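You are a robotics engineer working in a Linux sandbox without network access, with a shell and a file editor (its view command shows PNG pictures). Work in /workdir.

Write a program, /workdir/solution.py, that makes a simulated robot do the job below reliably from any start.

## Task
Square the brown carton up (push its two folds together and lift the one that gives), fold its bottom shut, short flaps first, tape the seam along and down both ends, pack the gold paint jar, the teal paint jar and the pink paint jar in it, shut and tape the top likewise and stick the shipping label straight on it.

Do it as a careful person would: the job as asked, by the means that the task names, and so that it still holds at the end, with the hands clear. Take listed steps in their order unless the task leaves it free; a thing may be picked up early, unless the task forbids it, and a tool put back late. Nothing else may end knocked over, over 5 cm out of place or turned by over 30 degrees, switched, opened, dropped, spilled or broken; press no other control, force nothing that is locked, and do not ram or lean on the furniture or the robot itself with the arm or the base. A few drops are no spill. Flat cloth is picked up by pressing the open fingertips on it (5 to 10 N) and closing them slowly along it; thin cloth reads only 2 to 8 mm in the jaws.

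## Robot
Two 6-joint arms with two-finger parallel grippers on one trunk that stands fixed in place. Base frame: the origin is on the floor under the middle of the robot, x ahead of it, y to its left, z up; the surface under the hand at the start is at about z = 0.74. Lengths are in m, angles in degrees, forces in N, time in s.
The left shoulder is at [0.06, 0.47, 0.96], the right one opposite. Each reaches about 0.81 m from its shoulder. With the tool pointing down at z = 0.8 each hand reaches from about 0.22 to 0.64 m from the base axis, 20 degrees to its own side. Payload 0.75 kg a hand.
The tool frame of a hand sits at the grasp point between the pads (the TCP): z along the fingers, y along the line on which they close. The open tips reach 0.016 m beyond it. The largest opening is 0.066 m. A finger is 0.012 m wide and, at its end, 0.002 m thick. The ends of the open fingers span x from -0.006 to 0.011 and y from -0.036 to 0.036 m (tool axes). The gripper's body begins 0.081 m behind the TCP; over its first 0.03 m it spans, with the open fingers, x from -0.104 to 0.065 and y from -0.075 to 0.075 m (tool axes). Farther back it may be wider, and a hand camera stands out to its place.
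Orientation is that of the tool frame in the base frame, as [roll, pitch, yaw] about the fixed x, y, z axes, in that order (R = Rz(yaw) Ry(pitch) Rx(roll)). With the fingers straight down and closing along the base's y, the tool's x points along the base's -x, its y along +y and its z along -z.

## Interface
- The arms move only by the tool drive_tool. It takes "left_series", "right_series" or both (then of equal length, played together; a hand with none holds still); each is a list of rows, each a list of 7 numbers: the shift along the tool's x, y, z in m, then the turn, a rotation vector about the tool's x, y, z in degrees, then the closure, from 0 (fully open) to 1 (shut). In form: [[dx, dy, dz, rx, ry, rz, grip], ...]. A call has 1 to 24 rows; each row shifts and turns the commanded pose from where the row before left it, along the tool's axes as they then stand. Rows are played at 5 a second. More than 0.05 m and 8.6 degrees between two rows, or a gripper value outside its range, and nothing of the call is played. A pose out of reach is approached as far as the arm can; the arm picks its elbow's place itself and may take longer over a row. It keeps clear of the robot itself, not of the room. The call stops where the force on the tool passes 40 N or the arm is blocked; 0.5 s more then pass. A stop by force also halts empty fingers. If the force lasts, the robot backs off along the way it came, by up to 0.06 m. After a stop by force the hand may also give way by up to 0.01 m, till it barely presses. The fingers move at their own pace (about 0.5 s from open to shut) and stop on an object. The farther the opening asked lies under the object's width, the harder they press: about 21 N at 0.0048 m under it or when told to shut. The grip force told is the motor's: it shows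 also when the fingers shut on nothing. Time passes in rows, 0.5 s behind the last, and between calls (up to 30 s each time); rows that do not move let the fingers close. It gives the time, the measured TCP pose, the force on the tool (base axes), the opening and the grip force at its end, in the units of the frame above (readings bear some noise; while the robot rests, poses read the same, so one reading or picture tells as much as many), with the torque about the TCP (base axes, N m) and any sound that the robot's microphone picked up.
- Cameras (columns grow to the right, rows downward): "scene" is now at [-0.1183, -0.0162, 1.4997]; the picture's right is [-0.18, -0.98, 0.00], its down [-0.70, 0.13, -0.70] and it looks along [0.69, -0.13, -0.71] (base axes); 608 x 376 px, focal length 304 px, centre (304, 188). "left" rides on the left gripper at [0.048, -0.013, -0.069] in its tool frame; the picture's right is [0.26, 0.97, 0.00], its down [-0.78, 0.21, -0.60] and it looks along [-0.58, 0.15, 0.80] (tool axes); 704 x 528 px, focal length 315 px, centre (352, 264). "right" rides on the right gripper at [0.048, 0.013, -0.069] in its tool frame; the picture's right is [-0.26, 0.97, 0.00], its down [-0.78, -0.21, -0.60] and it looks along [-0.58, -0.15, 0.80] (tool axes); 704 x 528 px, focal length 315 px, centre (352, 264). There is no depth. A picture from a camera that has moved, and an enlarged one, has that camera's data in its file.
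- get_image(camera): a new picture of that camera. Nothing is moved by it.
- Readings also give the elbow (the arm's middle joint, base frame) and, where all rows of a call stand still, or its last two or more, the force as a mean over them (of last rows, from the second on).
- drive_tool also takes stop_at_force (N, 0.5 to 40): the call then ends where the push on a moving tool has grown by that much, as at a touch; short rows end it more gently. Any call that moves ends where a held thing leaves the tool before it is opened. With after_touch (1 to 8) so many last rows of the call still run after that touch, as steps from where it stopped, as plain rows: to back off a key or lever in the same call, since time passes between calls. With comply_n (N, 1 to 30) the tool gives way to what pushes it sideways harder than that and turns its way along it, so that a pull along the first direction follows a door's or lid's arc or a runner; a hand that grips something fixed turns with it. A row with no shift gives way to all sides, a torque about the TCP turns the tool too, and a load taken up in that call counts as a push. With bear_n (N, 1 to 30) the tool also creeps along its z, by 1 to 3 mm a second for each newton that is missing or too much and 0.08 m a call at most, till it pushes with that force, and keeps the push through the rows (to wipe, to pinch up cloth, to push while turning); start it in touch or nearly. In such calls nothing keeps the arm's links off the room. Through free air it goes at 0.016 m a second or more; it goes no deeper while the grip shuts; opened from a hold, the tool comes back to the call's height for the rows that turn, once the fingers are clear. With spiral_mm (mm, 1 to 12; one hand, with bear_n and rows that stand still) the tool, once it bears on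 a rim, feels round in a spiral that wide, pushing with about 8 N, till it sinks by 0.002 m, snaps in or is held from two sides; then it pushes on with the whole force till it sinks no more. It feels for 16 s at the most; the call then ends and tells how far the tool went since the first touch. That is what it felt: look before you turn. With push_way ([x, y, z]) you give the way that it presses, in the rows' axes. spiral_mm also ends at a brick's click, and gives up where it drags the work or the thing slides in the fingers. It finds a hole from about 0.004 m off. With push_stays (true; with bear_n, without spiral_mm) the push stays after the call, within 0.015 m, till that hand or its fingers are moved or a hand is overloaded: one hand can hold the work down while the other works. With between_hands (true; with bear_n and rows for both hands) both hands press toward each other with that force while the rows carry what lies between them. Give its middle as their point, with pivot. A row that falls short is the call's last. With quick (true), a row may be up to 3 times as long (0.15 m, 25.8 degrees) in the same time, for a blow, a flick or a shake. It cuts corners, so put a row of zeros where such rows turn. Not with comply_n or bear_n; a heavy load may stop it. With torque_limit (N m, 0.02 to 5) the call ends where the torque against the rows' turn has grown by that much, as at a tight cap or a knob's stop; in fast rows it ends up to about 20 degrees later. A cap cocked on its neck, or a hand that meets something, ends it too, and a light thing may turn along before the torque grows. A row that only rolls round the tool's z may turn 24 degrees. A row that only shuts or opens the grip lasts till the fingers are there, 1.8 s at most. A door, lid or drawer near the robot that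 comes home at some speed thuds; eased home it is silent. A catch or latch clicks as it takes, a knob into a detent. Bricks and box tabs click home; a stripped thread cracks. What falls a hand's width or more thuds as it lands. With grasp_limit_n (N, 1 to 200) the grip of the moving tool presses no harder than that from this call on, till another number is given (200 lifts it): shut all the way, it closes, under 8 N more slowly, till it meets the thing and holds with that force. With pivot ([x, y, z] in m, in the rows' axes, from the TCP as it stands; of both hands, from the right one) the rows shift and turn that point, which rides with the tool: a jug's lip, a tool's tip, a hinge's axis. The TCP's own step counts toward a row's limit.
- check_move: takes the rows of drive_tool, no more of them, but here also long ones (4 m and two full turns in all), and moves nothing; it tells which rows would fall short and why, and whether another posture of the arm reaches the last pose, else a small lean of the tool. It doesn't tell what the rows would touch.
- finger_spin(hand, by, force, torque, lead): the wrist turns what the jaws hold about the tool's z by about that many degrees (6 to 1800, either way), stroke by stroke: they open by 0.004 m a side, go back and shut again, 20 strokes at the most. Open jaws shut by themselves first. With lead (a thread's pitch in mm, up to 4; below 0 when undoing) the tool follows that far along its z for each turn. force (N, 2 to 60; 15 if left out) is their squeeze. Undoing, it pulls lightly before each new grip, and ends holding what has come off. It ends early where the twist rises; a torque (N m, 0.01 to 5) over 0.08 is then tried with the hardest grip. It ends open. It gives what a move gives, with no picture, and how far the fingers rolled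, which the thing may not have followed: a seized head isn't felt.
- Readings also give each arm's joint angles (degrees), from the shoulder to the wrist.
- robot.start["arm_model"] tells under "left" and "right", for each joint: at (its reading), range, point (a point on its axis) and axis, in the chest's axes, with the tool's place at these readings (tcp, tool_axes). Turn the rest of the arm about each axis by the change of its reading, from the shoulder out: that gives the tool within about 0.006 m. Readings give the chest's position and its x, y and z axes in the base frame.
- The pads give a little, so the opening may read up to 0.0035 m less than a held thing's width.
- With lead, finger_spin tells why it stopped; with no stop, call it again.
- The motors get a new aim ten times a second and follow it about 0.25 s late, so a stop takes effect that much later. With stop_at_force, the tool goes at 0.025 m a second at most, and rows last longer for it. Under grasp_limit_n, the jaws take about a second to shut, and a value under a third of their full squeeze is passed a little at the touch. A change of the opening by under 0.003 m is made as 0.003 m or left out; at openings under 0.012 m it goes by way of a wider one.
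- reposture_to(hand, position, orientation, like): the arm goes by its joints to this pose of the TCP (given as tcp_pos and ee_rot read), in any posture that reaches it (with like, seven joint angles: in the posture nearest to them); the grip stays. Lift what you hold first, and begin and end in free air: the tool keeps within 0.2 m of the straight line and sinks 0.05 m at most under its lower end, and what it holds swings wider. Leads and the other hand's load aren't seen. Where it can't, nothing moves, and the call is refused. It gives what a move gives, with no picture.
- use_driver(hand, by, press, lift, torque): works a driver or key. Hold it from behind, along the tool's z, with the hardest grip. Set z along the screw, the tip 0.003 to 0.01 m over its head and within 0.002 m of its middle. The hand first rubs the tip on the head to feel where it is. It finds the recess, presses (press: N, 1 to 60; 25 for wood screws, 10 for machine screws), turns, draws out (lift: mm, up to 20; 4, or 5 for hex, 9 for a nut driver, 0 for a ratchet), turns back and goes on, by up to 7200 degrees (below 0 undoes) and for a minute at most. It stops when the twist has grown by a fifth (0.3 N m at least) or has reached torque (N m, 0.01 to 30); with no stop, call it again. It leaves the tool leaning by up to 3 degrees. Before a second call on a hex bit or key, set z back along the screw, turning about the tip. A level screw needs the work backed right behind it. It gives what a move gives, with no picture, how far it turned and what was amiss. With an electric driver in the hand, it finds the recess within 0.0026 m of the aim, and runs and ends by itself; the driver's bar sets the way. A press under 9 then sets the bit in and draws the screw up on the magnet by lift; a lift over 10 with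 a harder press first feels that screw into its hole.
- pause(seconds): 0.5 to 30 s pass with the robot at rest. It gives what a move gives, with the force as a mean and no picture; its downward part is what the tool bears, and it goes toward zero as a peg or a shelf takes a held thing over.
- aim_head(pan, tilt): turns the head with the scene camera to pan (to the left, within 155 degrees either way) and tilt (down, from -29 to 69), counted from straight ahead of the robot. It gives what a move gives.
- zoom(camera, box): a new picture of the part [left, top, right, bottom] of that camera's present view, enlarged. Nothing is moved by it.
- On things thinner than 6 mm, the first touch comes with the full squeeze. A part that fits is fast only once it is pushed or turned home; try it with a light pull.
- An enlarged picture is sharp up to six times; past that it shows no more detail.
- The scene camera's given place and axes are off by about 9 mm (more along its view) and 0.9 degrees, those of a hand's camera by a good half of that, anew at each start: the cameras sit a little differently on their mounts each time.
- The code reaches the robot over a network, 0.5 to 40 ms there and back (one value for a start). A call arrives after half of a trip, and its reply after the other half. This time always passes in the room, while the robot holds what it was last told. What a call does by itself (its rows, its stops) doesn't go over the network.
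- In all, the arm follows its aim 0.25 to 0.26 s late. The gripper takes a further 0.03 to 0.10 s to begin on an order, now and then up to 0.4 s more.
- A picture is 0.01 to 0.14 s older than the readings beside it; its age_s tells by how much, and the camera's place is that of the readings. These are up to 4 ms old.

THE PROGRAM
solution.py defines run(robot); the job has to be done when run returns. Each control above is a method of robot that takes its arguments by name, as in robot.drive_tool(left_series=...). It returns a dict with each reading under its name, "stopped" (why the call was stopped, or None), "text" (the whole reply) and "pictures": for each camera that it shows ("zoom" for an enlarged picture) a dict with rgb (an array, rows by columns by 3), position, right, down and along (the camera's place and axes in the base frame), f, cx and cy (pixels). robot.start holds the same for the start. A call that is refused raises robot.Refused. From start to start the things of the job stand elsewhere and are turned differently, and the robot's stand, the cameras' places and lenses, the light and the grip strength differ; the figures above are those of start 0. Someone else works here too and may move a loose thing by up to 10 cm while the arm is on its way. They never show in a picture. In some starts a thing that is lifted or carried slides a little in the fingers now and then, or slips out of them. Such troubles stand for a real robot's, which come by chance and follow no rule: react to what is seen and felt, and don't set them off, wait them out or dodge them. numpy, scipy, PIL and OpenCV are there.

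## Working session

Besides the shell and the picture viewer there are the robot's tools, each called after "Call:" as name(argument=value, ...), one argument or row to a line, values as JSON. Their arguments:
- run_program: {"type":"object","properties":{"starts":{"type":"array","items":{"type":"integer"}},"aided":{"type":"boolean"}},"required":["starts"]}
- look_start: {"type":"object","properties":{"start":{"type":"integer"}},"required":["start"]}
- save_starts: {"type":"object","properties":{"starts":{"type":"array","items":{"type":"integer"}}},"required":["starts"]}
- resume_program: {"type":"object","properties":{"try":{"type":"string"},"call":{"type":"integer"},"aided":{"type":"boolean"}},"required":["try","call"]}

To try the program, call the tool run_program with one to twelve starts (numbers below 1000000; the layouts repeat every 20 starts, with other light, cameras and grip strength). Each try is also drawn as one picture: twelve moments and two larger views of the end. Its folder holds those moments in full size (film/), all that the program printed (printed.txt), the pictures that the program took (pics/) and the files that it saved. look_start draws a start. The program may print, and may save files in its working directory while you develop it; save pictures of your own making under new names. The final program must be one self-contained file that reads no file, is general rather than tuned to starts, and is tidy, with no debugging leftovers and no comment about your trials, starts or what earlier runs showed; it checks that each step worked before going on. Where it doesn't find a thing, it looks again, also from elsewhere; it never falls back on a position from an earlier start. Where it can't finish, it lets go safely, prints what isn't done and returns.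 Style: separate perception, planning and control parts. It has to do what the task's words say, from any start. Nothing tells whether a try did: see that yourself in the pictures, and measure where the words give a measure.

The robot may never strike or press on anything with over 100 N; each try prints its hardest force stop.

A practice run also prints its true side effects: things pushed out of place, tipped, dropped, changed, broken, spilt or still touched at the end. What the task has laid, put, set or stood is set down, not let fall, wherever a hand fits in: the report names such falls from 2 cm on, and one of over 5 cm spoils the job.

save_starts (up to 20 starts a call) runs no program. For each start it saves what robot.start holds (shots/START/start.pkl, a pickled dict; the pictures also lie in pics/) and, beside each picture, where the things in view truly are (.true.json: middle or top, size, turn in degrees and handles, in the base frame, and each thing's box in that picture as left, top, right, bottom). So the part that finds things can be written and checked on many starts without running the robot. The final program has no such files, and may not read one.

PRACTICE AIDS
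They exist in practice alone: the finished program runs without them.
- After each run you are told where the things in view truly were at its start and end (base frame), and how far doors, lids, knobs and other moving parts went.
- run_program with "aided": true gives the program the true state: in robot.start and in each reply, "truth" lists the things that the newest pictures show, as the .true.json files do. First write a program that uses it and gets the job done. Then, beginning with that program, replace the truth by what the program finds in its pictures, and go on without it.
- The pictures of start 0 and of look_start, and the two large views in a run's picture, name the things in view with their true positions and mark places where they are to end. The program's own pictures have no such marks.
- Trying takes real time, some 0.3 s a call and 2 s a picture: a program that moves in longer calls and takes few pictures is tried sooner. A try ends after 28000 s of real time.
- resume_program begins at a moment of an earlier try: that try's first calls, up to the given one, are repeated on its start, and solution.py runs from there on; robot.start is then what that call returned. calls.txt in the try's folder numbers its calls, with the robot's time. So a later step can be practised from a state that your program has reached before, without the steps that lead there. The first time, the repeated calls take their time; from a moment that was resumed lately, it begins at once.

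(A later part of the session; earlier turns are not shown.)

```bash
cd /workdir; ls runs | tail -20; wc -l src/*
```

```text
102_start22
102_start23
102_start24
102_start25
102_start26
102_start27
102_start28
102_start29
103_start30
103_start31
103_start32
103_start33
103_start35
103_start36
103_start37
103_start38
103_start39
103_start40
103_start41
103_start42
   184 src/a_geom.py
   149 src/b_things.py
   404 src/c_percept.py
   502 src/d_plan.py
   211 src/e_control.py
   584 src/f_job.py
   159 src/z_dev.py
  2193 total
```

```bash
cd /workdir; cat src/a_geom.py src/b_things.py src/c_percept.py
```

```text
import re
from contextlib import suppress
from dataclasses import dataclass, replace
from functools import cached_property, lru_cache

import cv2
import numpy as np
from scipy import ndimage, optimize
from scipy.spatial.transform import Rotation

# =====================================================================================================
# Geometry
# =====================================================================================================

UP = np.array([0.0, 0.0, 1.0])


def vec(*parts):
    return np.array(parts, float)


def sin(degrees):
    return np.sin(np.radians(degrees))


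def cos(degrees):
    return np.cos(np.radians(degrees))


def atan(y, x):
    return np.degrees(np.arctan2(y, x))


def norm(v):
    return float(np.linalg.norm(v))


def unit(v):
    return np.asarray(v, float) / norm(v)


def wrap(degrees, period=360):
    return (degrees + period / 2) % period - period / 2


def turn(rotation_vector):
    """Rotation matrix of a rotation vector in degrees."""
    return cv2.Rodrigues(np.radians(np.asarray(rotation_vector, float)))[0]


def turn_of(matrix):
    return np.degrees(Rotation.from_matrix(matrix).as_rotvec())


def rx(degrees):
    return turn((degrees, 0, 0))


def ry(degrees):
    return turn((0, degrees, 0))


def rz(degrees):
    return turn((0, 0, degrees))


def axes(z, y=None, x=None):
    """Axes with the given z, and with y or x as near to the given one as that allows."""
    z = unit(z)
    if y is None:
        y = np.cross(z, x)
    x = unit(np.cross(y, z))
    return np.column_stack([x, np.cross(z, x), z])


class Pose:
    """A place and axes; also a frame in which points and other poses are given."""

    def __init__(self, p, R=np.eye(3)):
        self.p, self.R = np.array(p, float), np.array(R, float)

    def __matmul__(self, other):
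        if isinstance(other, Pose):
            return Pose(self @ other.p, self.R @ other.R)
        return self.p + np.asarray(other, float) @ self.R.T

    def inverse(self):
        return Pose(-self.R.T @ self.p, self.R.T)

    def shifted(self, *shift):
        return Pose(self.p + np.ravel(shift), self.R)

    def toward(self, other, share):
        return Pose(self.p + share * (other.p - self.p), self.R @ turn(share * turn_of(self.R.T @ other.R)))

    @property
    def yaw(self):
        return atan(self.R[1, 0], self.R[0, 0])


# ----- the arms ---------------------------------------------------------------------------------------

HANDS = ("left", "right")
SIDE = {"left": 1, "right": -1}
UPPER_ARM, FOREARM, HAND, ELBOW_OFFSET = 0.3059, 0.3, 0.1997, 11.31
FULL_OPENING = 0.066
JOINT_RANGE = np.array([[-175, 175], [-104, 70], [2, 178], [-175, 175], [-105, 126], [-175, 175]], float)


def shoulder(hand):
    return vec(0.06, 0.47 * SIDE[hand], 0.96)


def tool_at(hand, joints):
    """Forward kinematics."""
    swing, lift, elbow, twist, bend, roll = joints
    s = -SIDE[hand]
    forearm = rz(s * swing) @ ry(lift + elbow - 90)
    wrist = shoulder(hand) + rz(s * swing) @ ry(lift + ELBOW_OFFSET) @ UP * UPPER_ARM + forearm[:, 0] * FOREARM
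    R = forearm @ rx(s * twist) @ ry(bend) @ rx(s * roll) @ ry(90)
    return Pose(wrist + R[:, 2] * HAND, R)


def joints_for(hand, pose):
    """Inverse kinematics with the elbow up and the wrist bent forward, for a pose within reach."""
    s = -SIDE[hand]
    wrist = pose.p - pose.R[:, 2] * HAND - shoulder(hand)
    swing, out, reach = atan(wrist[1], wrist[0]), norm(wrist[:2]), norm(wrist)
    inner = np.degrees(np.arccos((UPPER_ARM ** 2 + reach ** 2 - FOREARM ** 2) / (2 * UPPER_ARM * reach)))
    lean = atan(out, wrist[2]) - inner
    pitch = atan(UPPER_ARM * cos(lean) - wrist[2], out - UPPER_ARM * sin(lean))
    M = (rz(swing) @ ry(pitch)).T @ pose.R @ ry(-90)
    bend = np.degrees(np.arccos(np.clip(M[0, 0], -1, 1)))
    lift = lean - ELBOW_OFFSET
    return vec(s * swing, lift, pitch + 90 - lift, s * atan(M[1, 0], -M[2, 0]), bend, s * atan(M[0, 1], M[0, 2]))


def within_reach(hand, pose):
    """The pose itself, or the nearest one with the same axes that the arm reaches."""
    wrist = pose @ (0, 0, -HAND) - shoulder(hand)
    return pose.shifted(unit(wrist) * np.clip(norm(wrist), 0.06, UPPER_ARM + FOREARM - 0.006) - wrist)


def flip_wrist(joints):
    """The other posture of the wrist for the same pose."""
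    return wrap(joints * vec(1, 1, 1, 1, -1, 1) + vec(0, 0, 0, 180, 0, 180))


def joints_near(hand, pose, like):
    joints = joints_for(hand, within_reach(hand, pose))
    return min((joints, flip_wrist(joints)), key=lambda option: norm(option - like))


def between(poses, step=0.02, swing=5.0):
    """The poses with more of them in between."""
    path = [poses[0]]
    for first, second in zip(poses, poses[1:]):
        way = first.inverse() @ second
        count = int(np.ceil(max(norm(way.p) / step, norm(turn_of(way.R)) / swing, 1e-9)))
        path += [first.toward(second, (k + 1) / count) for k in range(count)]
    return path


def wrist_travel(hand, first, second):
    """Degrees that the forearm would twist between two poses at its fastest pace; it whirls near a straight wrist."""
    twists = [joints_for(hand, within_reach(hand, first.toward(second, k / 4)))[3] for k in range(5)]
    return 4 * np.abs(wrap(np.diff(twists), 180)).max()


def postures(hand, poses):
    """The joints along the poses, for each of the wrist's two postures; the arm keeps the one that it begins in."""
    joints = np.array([joints_for(hand, within_reach(hand, pose)) for pose in poses])
    return [np.unwrap(each, period=360, axis=0) for each in (joints, flip_wrist(joints))]


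def joint_spare(joints):
    """Degrees to the nearest joint limit."""
    return float(np.minimum(joints - JOINT_RANGE[:, 0], JOINT_RANGE[:, 1] - joints).min())


def least_bend(joints):
    """Degrees by which the wrist stays bent on its way through the joints; near straight, the forearm whirls."""
    bends = joints[:, 4] * np.exp(1j * np.radians(joints[:, 3]))
    return float(np.abs(np.interp(np.linspace(0, len(bends) - 1, 12 * len(bends)), range(len(bends)), bends)).min())
# ----- the things -------------------------------------------------------------------------------------
# A shape is a list of convex parts, each an array of its corners.

TABLE = 0.74
PLATE_FRONT, PLATE_REAR, PLATE_SIDE, PLATE_TOP = 0.18, -0.24, 0.605, 0.83
JARS = ("gold", "teal", "pink")
JAR_RADIUS, JAR_HEIGHT = 0.024, 0.064
LENGTH, WIDTH, DEPTH, FLAP, CARD = 0.22, 0.15, 0.096, 0.075, 0.0035
LABEL_LENGTH, LABEL_WIDTH, FEEDER_TOP = 0.114, 0.076, 0.815
LABEL_PINCH, LABEL_DROOP = -0.04, 29


def block(xs, ys, zs):
    return np.array([(x, y, z) for x in xs for y in ys for z in zs], float)


def cylinder(x, y, radius, zs):
    return np.array([(x + radius * cos(a), y + radius * sin(a), z) for a in range(0, 360, 15) for z in zs])


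def placed(pose, shape):
    return [pose @ part for part in shape]


def on_table(x, y, yaw=0.0, height=0.0):
    return Pose((x, y, TABLE + height), rz(yaw))


JAR = [cylinder(0, 0, 0.0238, (0.003, 0.043)), cylinder(0, 0, 0.0225, (0.05, JAR_HEIGHT))]
LABEL = [block((-LABEL_LENGTH / 2, LABEL_LENGTH / 2), (-LABEL_WIDTH / 2, LABEL_WIDTH / 2), (0,))]
FEEDER = [block((-0.034, 0.086), (-0.06, 0.06), (TABLE - FEEDER_TOP, 0)), *LABEL]
LEAFLET = [np.array([(x, y, z) for x, z in ((0, 0), (0.134, 0.265)) for y in (-0.21, 0.21)])]
LEAFLET_BULK = [block((0.134 * k / 10, 0.19), (-0.21, 0.21), (0, 0.265 * (k + 0.5) / 10)) for k in range(10)]

# The tape gun's frame: from the middle of the roller, x toward the nose, z up as the gun lies on the table.
GUN_AXIS_HEIGHT = 0.029
GUN_ROLL = [cylinder(-0.108, 0.06, 0.054, (-0.023, 0.025))]
GUN_RED = [cylinder(-0.108, 0.06, 0.037, (0.026,)), block((-0.291, -0.166), (0.0235, 0.0435), (-0.017, 0.017))]
GUN_STRIP = [cylinder(0, 0, 0.012, (-0.023, 0.025)),
             np.array([(x, y, z) for x, y in ((-0.064, 0.091), (-0.01, -0.007)) for z in (-0.023, 0.025)])]
GUN = GUN_ROLL + GUN_RED + GUN_STRIP


def handle_grip(pitch, along, across, up):
    """The tool in the gun's frame."""
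    return Pose((along, across, up), axes((sin(pitch), 0, -cos(pitch)), y=(0, -1, 0)))


# The gun is taken at 35 degrees. It may swing down in the jaws, at most till it rests against the hand.
TAKING_GRIP, SWUNG_GRIP = handle_grip(35, -0.195, 0.0315, -0.006), handle_grip(49, -0.206, 0.035, -0.008)

# How far the short and the long flaps of one end are folded in.
FLAPS_OPEN, SHORTS_IN, HALF_SHUT, FLAPS_SHUT = (0, 0), (93, 0), (93, 45), (93, 90)
STANDING, LYING, UPSIDE_DOWN = 0, -90, -180
FLAT_SKEW = 88.0


def wall_frame(kind, side, skew):
    """The middle of a wall's inner face, y outward. Side 1 is the left short wall and the far long one."""
    if kind == "short":
        return Pose((-side * LENGTH / 2, 0, 0), rz(90 * side - skew))
    return Pose(side * WIDTH / 2 * vec(sin(skew), cos(skew), 0), rz(90 - 90 * side))


HINGE_HEIGHT = {"short": DEPTH / 2 - 0.004, "long": DEPTH / 2}


@lru_cache(maxsize=64)
def carton_panels(skew, flaps, other_flaps):
    panels = []
    for index, (kind, span) in enumerate((("short", WIDTH), ("long", LENGTH))):
        flap = block((0.0025 - span / 2, span / 2 - 0.0025), (0, CARD), (0, FLAP))
        parts = [block((-span / 2, span / 2), (0, CARD), (-DEPTH / 2, DEPTH / 2))]
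        parts += [(Pose((0, 0, HINGE_HEIGHT[kind]), rx(angles[index])) @ flap) * (1, 1, end)
                  for end, angles in ((1, flaps), (-1, other_flaps))]
        panels += [wall_frame(kind, side, skew) @ part for side in (1, -1) for part in parts]
    return np.array(panels)


@dataclass(frozen=True)
class Carton:
    """The carton, resting on the table.

    Its frame lies in its middle, with x along the seam toward the right hand and z toward the end that is worked on.
    That end is up while it stands and toward the robot while it lies. Skew is how far it is from square.
    """

    x: float
    y: float
    heading: float = 0.0
    roll: float = STANDING
    skew: float = 0.0
    flaps: tuple = FLAPS_OPEN
    other_flaps: tuple = FLAPS_OPEN

    def but(self, **changes):
        return replace(self, **changes)

    def at(self, place):
        return self.but(x=place[0], y=place[1], heading=place[2])

    def toward(self, other, share):
        return self.but(**{name: getattr(self, name) + share * (getattr(other, name) - getattr(self, name))
                           for name in ("x", "y", "heading", "roll", "skew")})

    @property
    def is_tube(self):
        """Whether the end that is not worked on is still open."""
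        return self.other_flaps == FLAPS_OPEN

    @property
    def may_shear(self):
        """It does unless it lies flat or an end is shut."""
        return self.skew != FLAT_SKEW and FLAPS_SHUT not in (self.flaps, self.other_flaps)

    @property
    def place(self):
        return vec(self.x, self.y, self.heading)

    @property
    def p(self):
        return self.pose.p

    @cached_property
    def pose(self):
        R = rz(self.heading) @ ry(self.roll) @ rz(-90)
        return Pose((self.x, self.y, TABLE - (carton_panels(self.skew, self.flaps, self.other_flaps) @ R[2]).min()), R)

    @property
    def shape(self):
        return self.pose @ carton_panels(self.skew, self.flaps, self.other_flaps)

    @property
    def rim(self):
        return self.pose @ Pose((0, 0, DEPTH / 2))

    def hinge(self, kind, hand):
        """On the crease of the flap that this hand works: y outward, z along the open flap."""
        return self.pose @ wall_frame(kind, SIDE[hand], self.skew) @ Pose((0, CARD / 2, HINGE_HEIGHT[kind]))

    @property
    def floor(self):
        """While it lies: on the table under the middle of its lower wall, x away from the robot."""
        return on_table(self.x, self.y, self.heading) @ Pose((0, WIDTH / 2 * sin(self.skew), 0))

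    def skewed(self, skew):
        """While it lies: with another skew and the lower wall left in its place."""
        x, y, _ = self.floor @ (0, -WIDTH / 2 * sin(skew), 0)
        return self.but(x=x, y=y, skew=skew)
# =====================================================================================================
# Perception
# =====================================================================================================

# hue, its tolerance, and the ranges of saturation and of brightness; the table is grey with brightness 1
COLOURS = {
    "card": (31, 13, (0.22, 0.61), (0.15, 9)),
    "tape": (30, 6.5, (0.6, 9), (0.25, 9)),
    "brown": (31, 13, (0.22, 9), (0.15, 9)),
    "gold": (43, 6.5, (0.5, 9), (0.5, 9)),
    "teal": (177, 20, (0.4, 9), (0.3, 9)),
    "pink": (331, 16, (0.42, 9), (0.4, 9)),
    "red": (3, 13, (0.42, 9), (0.3, 9)),
    "vivid": (0, 999, (0.33, 9), (0.25, 9)),
    "white": (0, 999, (-9, 0.15), (1.25, 9)),
    "grey": (0, 999, (-9, 0.13), (0.68, 1.3)),
    "dark": (0, 999, (-9, 0.28), (-9, 0.6)),
}


def ramp(excess, width):
    return np.clip(0.5 + excess / width, 0, 1)


class View:
    """A picture with the camera that took it."""

    def __init__(self, picture, mount=Pose((0, 0, 0)), grey=128.0):
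        self.picture = picture
        self.pose = Pose(picture["position"], np.column_stack([picture[k] for k in ("right", "down", "along")])) @ mount
        self.focal, self.centre = picture["f"], vec(picture["cx"], picture["cy"]) - 0.5
        self.size = vec(*picture["rgb"].shape[1::-1])
        self.grey = grey

    @cached_property
    def hsv(self):
        balanced = cv2.GaussianBlur(np.float32(self.picture["rgb"] / self.grey), (0, 0), 0.7)
        return cv2.split(cv2.cvtColor(balanced, cv2.COLOR_RGB2HSV))

    def pixels(self, points):
        seen = (np.asarray(points) - self.pose.p) @ self.pose.R
        return self.centre + self.focal * seen[..., :2] / np.maximum(seen[..., 2:], 1e-3)

    def on_level(self, pixels, z):
        """Where the rays through the pixels meet a level."""
        flat = (np.asarray(pixels, float) - self.centre) / self.focal
        rays = np.concatenate([flat, np.ones_like(flat[..., :1])], -1) @ self.pose.R.T
        return self.pose.p + rays * (z - self.pose.p[2]) / rays[..., 2:]

    def scale(self, point):
        """Pixels to a metre at a point."""
        return self.focal / ((np.asarray(point) - self.pose.p) @ self.pose.R[:, 2])

    def colour(self, name):
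        """From 0 to 1 for each pixel."""
        hue, tolerance, *ranges = COLOURS[name]
        match = ramp(tolerance - np.abs(wrap(self.hsv[0] - hue)), 4)
        for channel, (low, high) in zip(self.hsv[1:], ranges):
            match = match * ramp(np.minimum(channel - low, high - channel), 0.1)
        return np.float32(match)

    def mask(self, shape):
        mask = np.zeros(self.picture["rgb"].shape[:2], np.uint8)
        for part in shape:
            corners = np.int32(np.clip(self.pixels(part), -9000, 9000) * 16)
            cv2.fillConvexPoly(mask, cv2.convexHull(corners), 1, cv2.LINE_8, 4)
        return mask

    def at(self, image, points, outside=0.0):
        """The values of an image of this view at points of the room."""
< truncated lines 404-442 >
....colour("dark") * (1 - view.colour(name)), mask)[0])


# ----- the scene camera's mount and colours -----------------------------------------------------------

def plate_edges():
    """Points on the rear and side edges of the robot's own base plate, and the ways out from them."""
    rear = [((PLATE_REAR, y, PLATE_TOP), (-1, 0, 0)) for y in np.linspace(-0.585, 0.585, 70)]
    sides = [((x, s * PLATE_SIDE, PLATE_TOP), (0, s, 0)) for x in np.linspace(-0.23, -0.08, 25) for s in (1, -1)]
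    return (np.array(column, float) for column in zip(*rear, *sides))


def edges_seen(view, reach):
    """The plate's edge points that show as a step from dark to bright, with their pixels and normals."""
    points, ways = plate_edges()
    pixels = view.pixels(points)
    along = view.pixels(points + 0.001 * np.cross(UP, ways)) - pixels
    along /= np.linalg.norm(along, axis=1, keepdims=True) + 1e-9
    normal = along[:, ::-1] * (-1, 1)
    offsets = np.arange(-reach, reach + 0.1, 0.25)
    across = pixels[:, None] + offsets[:, None] * normal[:, None]
    bright = np.float32(view.picture["rgb"].max(2))
    profile = np.mean([sample(bright, across + k * along[:, None], np.nan) for k in (-1, 0, 1)], 0)
    slope = ndimage.gaussian_filter1d(profile, 3, axis=1, order=1, mode="nearest")
    found = []
    for k in np.flatnonzero(np.isfinite(profile).all(1)):
        peak = slope[k].argmax()
        if 8 <= peak < len(offsets) - 8 and profile[k, peak + 8] > 1.4 * profile[k, peak - 8]:
            before, top, after = slope[k, peak - 1:peak + 2]
            offset = offsets[peak] + 0.125 * (before - after) / (before - 2 * top + after - 1e-9)
            found.append((*points[k], *(pixels[k] + offset * normal[k]), *normal[k]))
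    return np.reshape(found, (-1, 7))


def mount_from(pictures):
    """How the scene camera truly sits on its mount, from pictures of the base plate."""
    usual = vec(0.006, 0.006, 0.009, 0.6, 0.6, 0.6)
    numbers = np.zeros(6)

    def mount(x):
        return Pose(x[:3], turn(x[3:]))

    for reach in (16, 7, 4):
        seen = [edges_seen(View(picture, mount(numbers)), reach * picture["f"] / 250) for picture in pictures]

        def misses(x):
            gaps = [np.sum((View(picture, mount(x)).pixels(rows[:, :3]) - rows[:, 3:5]) * rows[:, 5:], 1)
                    for picture, rows in zip(pictures, seen)]
            return np.concatenate([*gaps, 0.25 * x / usual])

        numbers = optimize.least_squares(misses, numbers, loss="cauchy", f_scale=reach / 10, x_scale=usual).x
    return mount(numbers)


def table_grey(view):
    """The colour of the bare table in this camera."""
    points = block(np.linspace(0.2, 0.6, 40), np.linspace(-0.7, 0.8, 150), (TABLE,))
    colours = np.stack([view.at(np.float32(channel), points) for channel in cv2.split(view.picture["rgb"])], -1)
    pale = colours[colours.min(1) > 0.75 * colours.max(1)]
    return np.median(pale[pale.max(1) > 0.8 * np.median(pale)], 0) if len(pale) > 20 else view.grey


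# ----- the things -------------------------------------------------------------------------------------

def blobs(view, mask, z, least):
    """The middles, on a level, of the patches of at least that area (m2) over the table; the largest first."""
    _, _, stats, middles = cv2.connectedComponentsWithStats(np.uint8(mask > 0.5))
    found = [(area / view.scale(point) ** 2, point)
             for area, point in zip(stats[1:, cv2.CC_STAT_AREA], view.on_level(middles[1:], z))]
    return [point for area, point in sorted(found, key=lambda blob: -blob[0])
            if area > least and 0.17 < point[0] < 0.8 and abs(point[1]) < 0.9]


def find_jar(view, colour, near=None, foot=TABLE):
    """The foot of the upright jar of that colour, or None. Its label is left out, and its colour must end with it."""
    match, evidence = view.colour(colour), view.evidence(colour)
    top, around = [cylinder(0, 0, 0.023, (0.044, JAR_HEIGHT))], [cylinder(0, 0, 0.035, (-0.004, 0.072))]

    def quality(x):
        jar = Pose((*x, foot))
        inside, ring = view.mask(placed(jar, top)), view.mask(placed(jar, around)) & ~view.mask(placed(jar, JAR))
        return cv2.mean(evidence, inside)[0] - 1.5 * cv2.mean(match, ring)[0]

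    points = blobs(view, match, foot + 0.05, 0.0005)[:4] if near is None else [near]
    fits = [climb(quality, point[:2], (0.008, 0.008), 4) for point in points]
    place, best = max(fits, key=lambda result: result[1], default=(None, 0))
    return Pose((*place, foot)) if best > 0.45 else None


def fit_on_table(view, layers, starts, height=0.0, steps=(0.016, 0.016, 8)):
    """The place and yaw at which the shapes of the layers, each with its evidence, fit best."""
    def score(x):
        return sum(covered(view, evidence, placed(on_table(*x, height), shape)) for evidence, shape in layers)

    rough = max((climb(score, start, steps, 1) for start in starts), key=lambda result: result[1])[0]
    return on_table(*climb(score, rough, np.divide(steps, 4), 3)[0], height)


def find_gun(view):
    """The frame of the tape gun as it lies, or None."""
    rolls = blobs(view, view.colour("tape"), TABLE + 0.04, 0.002)
    starts = [(*(roll - rz(yaw) @ (-0.11, 0.058, 0))[:2], yaw) for roll in rolls[:3] for yaw in (-30, 10, 50)]
    if not starts:
        return None
    body = np.maximum(view.evidence("tape"), view.evidence("red"))
    gun = fit_on_table(view, [(view.evidence("red"), GUN_RED), (body, GUN_ROLL)], starts, GUN_AXIS_HEIGHT)
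    return gun if filled(view, "red", placed(gun, GUN_RED)) > 0.7 else None


def find_grip(view, tool):
    """How the tape gun stands to the hand's reading, as the tool's pose in the gun's frame; or None.

    A picture does not tell how far off a thing is; that is settled by how much each number usually varies.
    """
    usual = vec(0.018, 0.003, 0.004, 2.5, 2.5, 1, 0.5)
    brown, tape, red = (view.evidence(name) for name in ("brown", "tape", "red"))
    layers = [(np.maximum(brown, red), GUN_ROLL), (tape, GUN_STRIP), (red, GUN_RED)]

    def gun(x):
        grip = TAKING_GRIP.toward(SWUNG_GRIP, 0.5 + x[6])
        return tool @ Pose((0, 0, 0), grip.R.T) @ Pose(x[:3], turn(x[3:6])) @ Pose(-grip.p)

    def score(x):
        area = sum(covered(view, evidence, placed(gun(x), shape)) for evidence, shape in layers) / view.scale(tool.p) ** 2
        return area - 0.0001 * np.sum((x / usual) ** 2)

    best = max((climb(score, np.r_[np.zeros(6), swing], usual, 3) for swing in (-0.5, 0.5)), key=lambda result: result[1])[0]
    return gun(best).inverse() @ tool if filled(view, "vivid", placed(gun(best), GUN_ROLL + GUN_RED)) > 0.7 else None


def fit_carton(view, evidence, guess, free_skew=False, reach=0.016):
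    """The carton that covers the evidence best near a guess, and its score in pixels."""
    def carton(x):
        return guess.but(x=x[0], y=x[1], heading=x[2], skew=x[3] if free_skew else guess.skew)

    count = 4 if free_skew else 3
    smooth = cv2.GaussianBlur(evidence, (0, 0), 0.0015 * view.scale(guess.pose.p))
    best, score = climb(lambda x: covered(view, smooth, carton(x).shape), (*guess.place, guess.skew)[:count],
                        (reach, reach, 6, 6)[:count], 4)
    return carton(best), score


def belied(view, carton):
    """Whether the upper side looks wrong for the carton's state. An open end is dark, and the bottom has tape on it."""
    patch = on_table(*carton.place) @ block((-0.05, 0.05), (-0.06, 0.06), (carton.shape[..., 2].max() - TABLE,))
    dark = np.quantile(view.at(view.hsv[2], np.linspace(np.linspace(*patch[:2], 12), np.linspace(*patch[2:], 12), 12)), 0.3) < 0.82
    if carton.roll == STANDING:
        return dark == (carton.flaps == FLAPS_SHUT)
    return dark or (filled(view, "tape", [patch]) > 0.2) != (carton.roll == UPSIDE_DOWN)


def find_carton(view, expected, *others):
    """The carton in the state that fits best, near where it is expected or at any patch of card; or None."""
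    evidence = view.evidence("brown")
    elsewhere = (point[:2] for point in blobs(view, view.colour("card"), expected.p[2], 0.015)[:3])
    for x, y in (expected.p[:2], *elsewhere):
        fits = [fit_carton(view, evidence, guess.but(x=x, y=y), guess.may_shear) for guess in (expected, *others)]
        merits = [score * (1 + 0.03 * (k == 0) - 0.2 * belied(view, fit)) for k, (fit, score) in enumerate(fits)]
        carton, score = fits[np.argmax(merits)]
        inside = view.mask(carton.shape)
        around = view.mask(carton.p + 1.2 * (carton.shape - carton.p)) - inside
        if (carton.x > 0.22 and score > 0.35 * inside.sum() and filled(view, "brown", carton.shape) > 0.85
                and cv2.mean(view.colour("card"), around)[0] < 0.35):
            return carton
    return None


def is_taped(view, carton):
    """Whether tape, which is richer in colour than the card beside it, runs along the seam and down the near wall."""
    pieces = [block((u, u + 0.04), (-0.006, 0.006), (CARD,)) for u in np.arange(-0.1, 0.08, 0.04)]
    pieces += [block((-LENGTH / 2 - CARD,), (-0.006, 0.006), (-0.03, -0.01))]
    right, seam, left = (vec(*(cv2.mean(view.hsv[1], view.mask([carton.rim @ (piece + (0, y, 0))]))[0] for piece in pieces))
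                         for y in (-0.055, 0, 0.055))
    return all(seam > 0.6 * (left + right))


def lies_in(view, colour, carton):
    """Whether as much of the colour shows within the carton as half a jar's lid would."""
    inside = carton.pose @ block((-0.06, 0.06), (-WIDTH / 2, WIDTH / 2), (-DEPTH / 2, 0.02))
    return covered(view, view.colour(colour), [inside]) > 1.5 * (JAR_RADIUS * view.scale(carton.p)) ** 2


def bare_table(view, spot):
    return filled(view, "grey", [cylinder(spot[0], spot[1], 0.05, (TABLE,))])


def cloths(view):
    """The rough bulk of each brightly coloured thing on the table."""
    vivid = np.uint8(view.colour("vivid") * (1 - view.colour("brown")) > 0.5)
    shape = []
    for outline in cv2.findContours(vivid, cv2.RETR_EXTERNAL, cv2.CHAIN_APPROX_SIMPLE)[0]:
        points = view.on_level(cv2.convexHull(outline)[:, 0], TABLE + 0.02)
        middle = points.mean(0)
        if cv2.contourArea(outline) > 0.007 * view.scale(middle) ** 2 and 0.2 < middle[0] < 0.8:
            shape.append(points + 0.03 * UP)
    return shape


def paper(view):
    """White paper, its print included."""
    size = 2 * int(0.006 * view.scale((0.5, 0, TABLE))) + 1
    closed = cv2.morphologyEx(np.uint8(view.colour("white") > 0.5), cv2.MORPH_CLOSE, np.ones((size, size)))
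    return np.maximum(view.colour("white"), np.float32(cv2.erode(np.uint8(ndimage.binary_fill_holes(closed)), None)))


def find_label(view, z, yaws=(-25, 0, 25), near=None):
    """The frame of the label where it lies level, x along it, or None."""
    sheet = paper(view)
    best, found = 0.6, None
    for middle in blobs(view, sheet, z, 0.003)[:5]:
        if near is not None and norm(middle[:2] - near[:2]) > 0.12:
            continue
        label = fit_on_table(view, [(2 * sheet - 1, LABEL)], [(*middle[:2], yaw) for yaw in yaws], z - TABLE, (0.008, 0.008, 8))
        inside = view.mask(placed(label, LABEL))
        ring = view.mask(placed(label, [LABEL[0] * 1.3])) - inside
        quality = cv2.mean(sheet, inside)[0] - cv2.mean(sheet, ring)[0]
        if quality > best:
            best, found = quality, label
    return found


def find_hanging_label(view, pinch):
    """Where, across and in yaw, the label truly hangs from a pinch on its near end; or None."""
    sheet, usual = paper(view), vec(0.008, 0.015, 5, 6)
    evidence = np.maximum(2 * sheet - 1, view.colour("dark") - 1)

    def shape(x):
        return placed(pinch @ Pose((x[0], x[1], 0), rz(x[2]) @ ry(LABEL_DROOP + x[3])) @ Pose((-LABEL_PINCH, 0, 0)), LABEL)

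    best, area = climb(lambda x: covered(view, evidence, shape(x)) / view.scale(pinch.p) ** 2 - 0.00003 * np.sum((x / usual) ** 2),
                       np.zeros(4), usual, 4)
    return pinch @ Pose((0, best[1], 0), rz(best[2])) if area > 0.2 * LABEL_LENGTH * LABEL_WIDTH else None


def find_leaflet(view):
    """The middle of the foot of the leaflet that stands behind the work, x toward its back, or None."""
    sheet = paper(view)
    middles = blobs(view, sheet, TABLE + 0.13, 0.03)
    starts = [(middle[0] - 0.067, middle[1], 0) for middle in middles if abs(middle[1]) < 0.5]
    return fit_on_table(view, [(2 * sheet - 1, LEAFLET)], starts) if starts else None


def find_table_edge(view):
    """How far ahead the table begins."""
    xs = np.arange(0.2, 0.36, 0.004)
    top = np.maximum(view.colour("grey"), view.colour("white"))
    bare = np.array([np.quantile(view.at(top, block((x,), np.linspace(-0.45, 0.45, 60), (TABLE,))), 0.8) for x in xs])
    return xs[np.flatnonzero(np.r_[True, bare[1:] < 0.7])[-1]]


class Eyes:
    """Takes the pictures."""

    HEAD, NECK = vec(-0.207, 0, 1.49), 0.083
    SECTORS = ((0, 52), (-30, 52), (30, 52))

    def __init__(self, robot):
        self.robot, self.mount, self.grey, self.last = robot, Pose((0, 0, 0)), 128.0, None
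        self.hand_greys = {hand: table_grey(View(robot.start["pictures"][hand])) for hand in HANDS}

    def picture(self, camera):
        return self.robot.get_image(camera=camera)["pictures"][camera]

    def wide(self, pan, tilt):
        self.robot.aim_head(pan=pan, tilt=tilt)
        self.last = View(self.picture("scene"), self.mount, self.grey)
        return self.last

    def calibrate(self):
        self.mount = mount_from([self.wide(pan, 66).picture for pan in (-130, -70, 70, 130)])
        self.grey = table_grey(self.wide(*self.SECTORS[0]))
        return View(self.last.picture, self.mount, self.grey)

    def close_up(self, point, radius):
        """An enlarged view of what lies within the radius of the point."""
        way = point - self.HEAD
        out = norm(way[:2]) - self.NECK
        self.robot.aim_head(pan=float(atan(way[1], way[0])), tilt=float(min(69, atan(-way[2], out))))
        middle = self.last.size / 2
        half = middle * min(1, radius * self.last.focal / np.hypot(out, way[2]) / middle[1])
        box = [int(round(edge)) for edge in (*(middle - half), *(middle + half))]
        return View(self.robot.zoom(camera="scene", box=box)["pictures"]["zoom"], self.mount, self.grey)

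    def from_hand(self, hand):
        return View(self.picture(hand), grey=self.hand_greys[hand])

    def find(self, finder, radius, near=None):
        """What the finder makes of a close look: near a point first, then wherever a wide look shows the thing."""
        found = None if near is None else finder(self.close_up(near, radius))
        if found is not None and norm((found.p - near)[:2]) < radius / 3:
            return found
        for sector in self.SECTORS:
            found = found or finder(self.wide(*sector))
            if found is not None and (found := finder(self.close_up(found.p, radius))) is not None:
                return found
        return None
```

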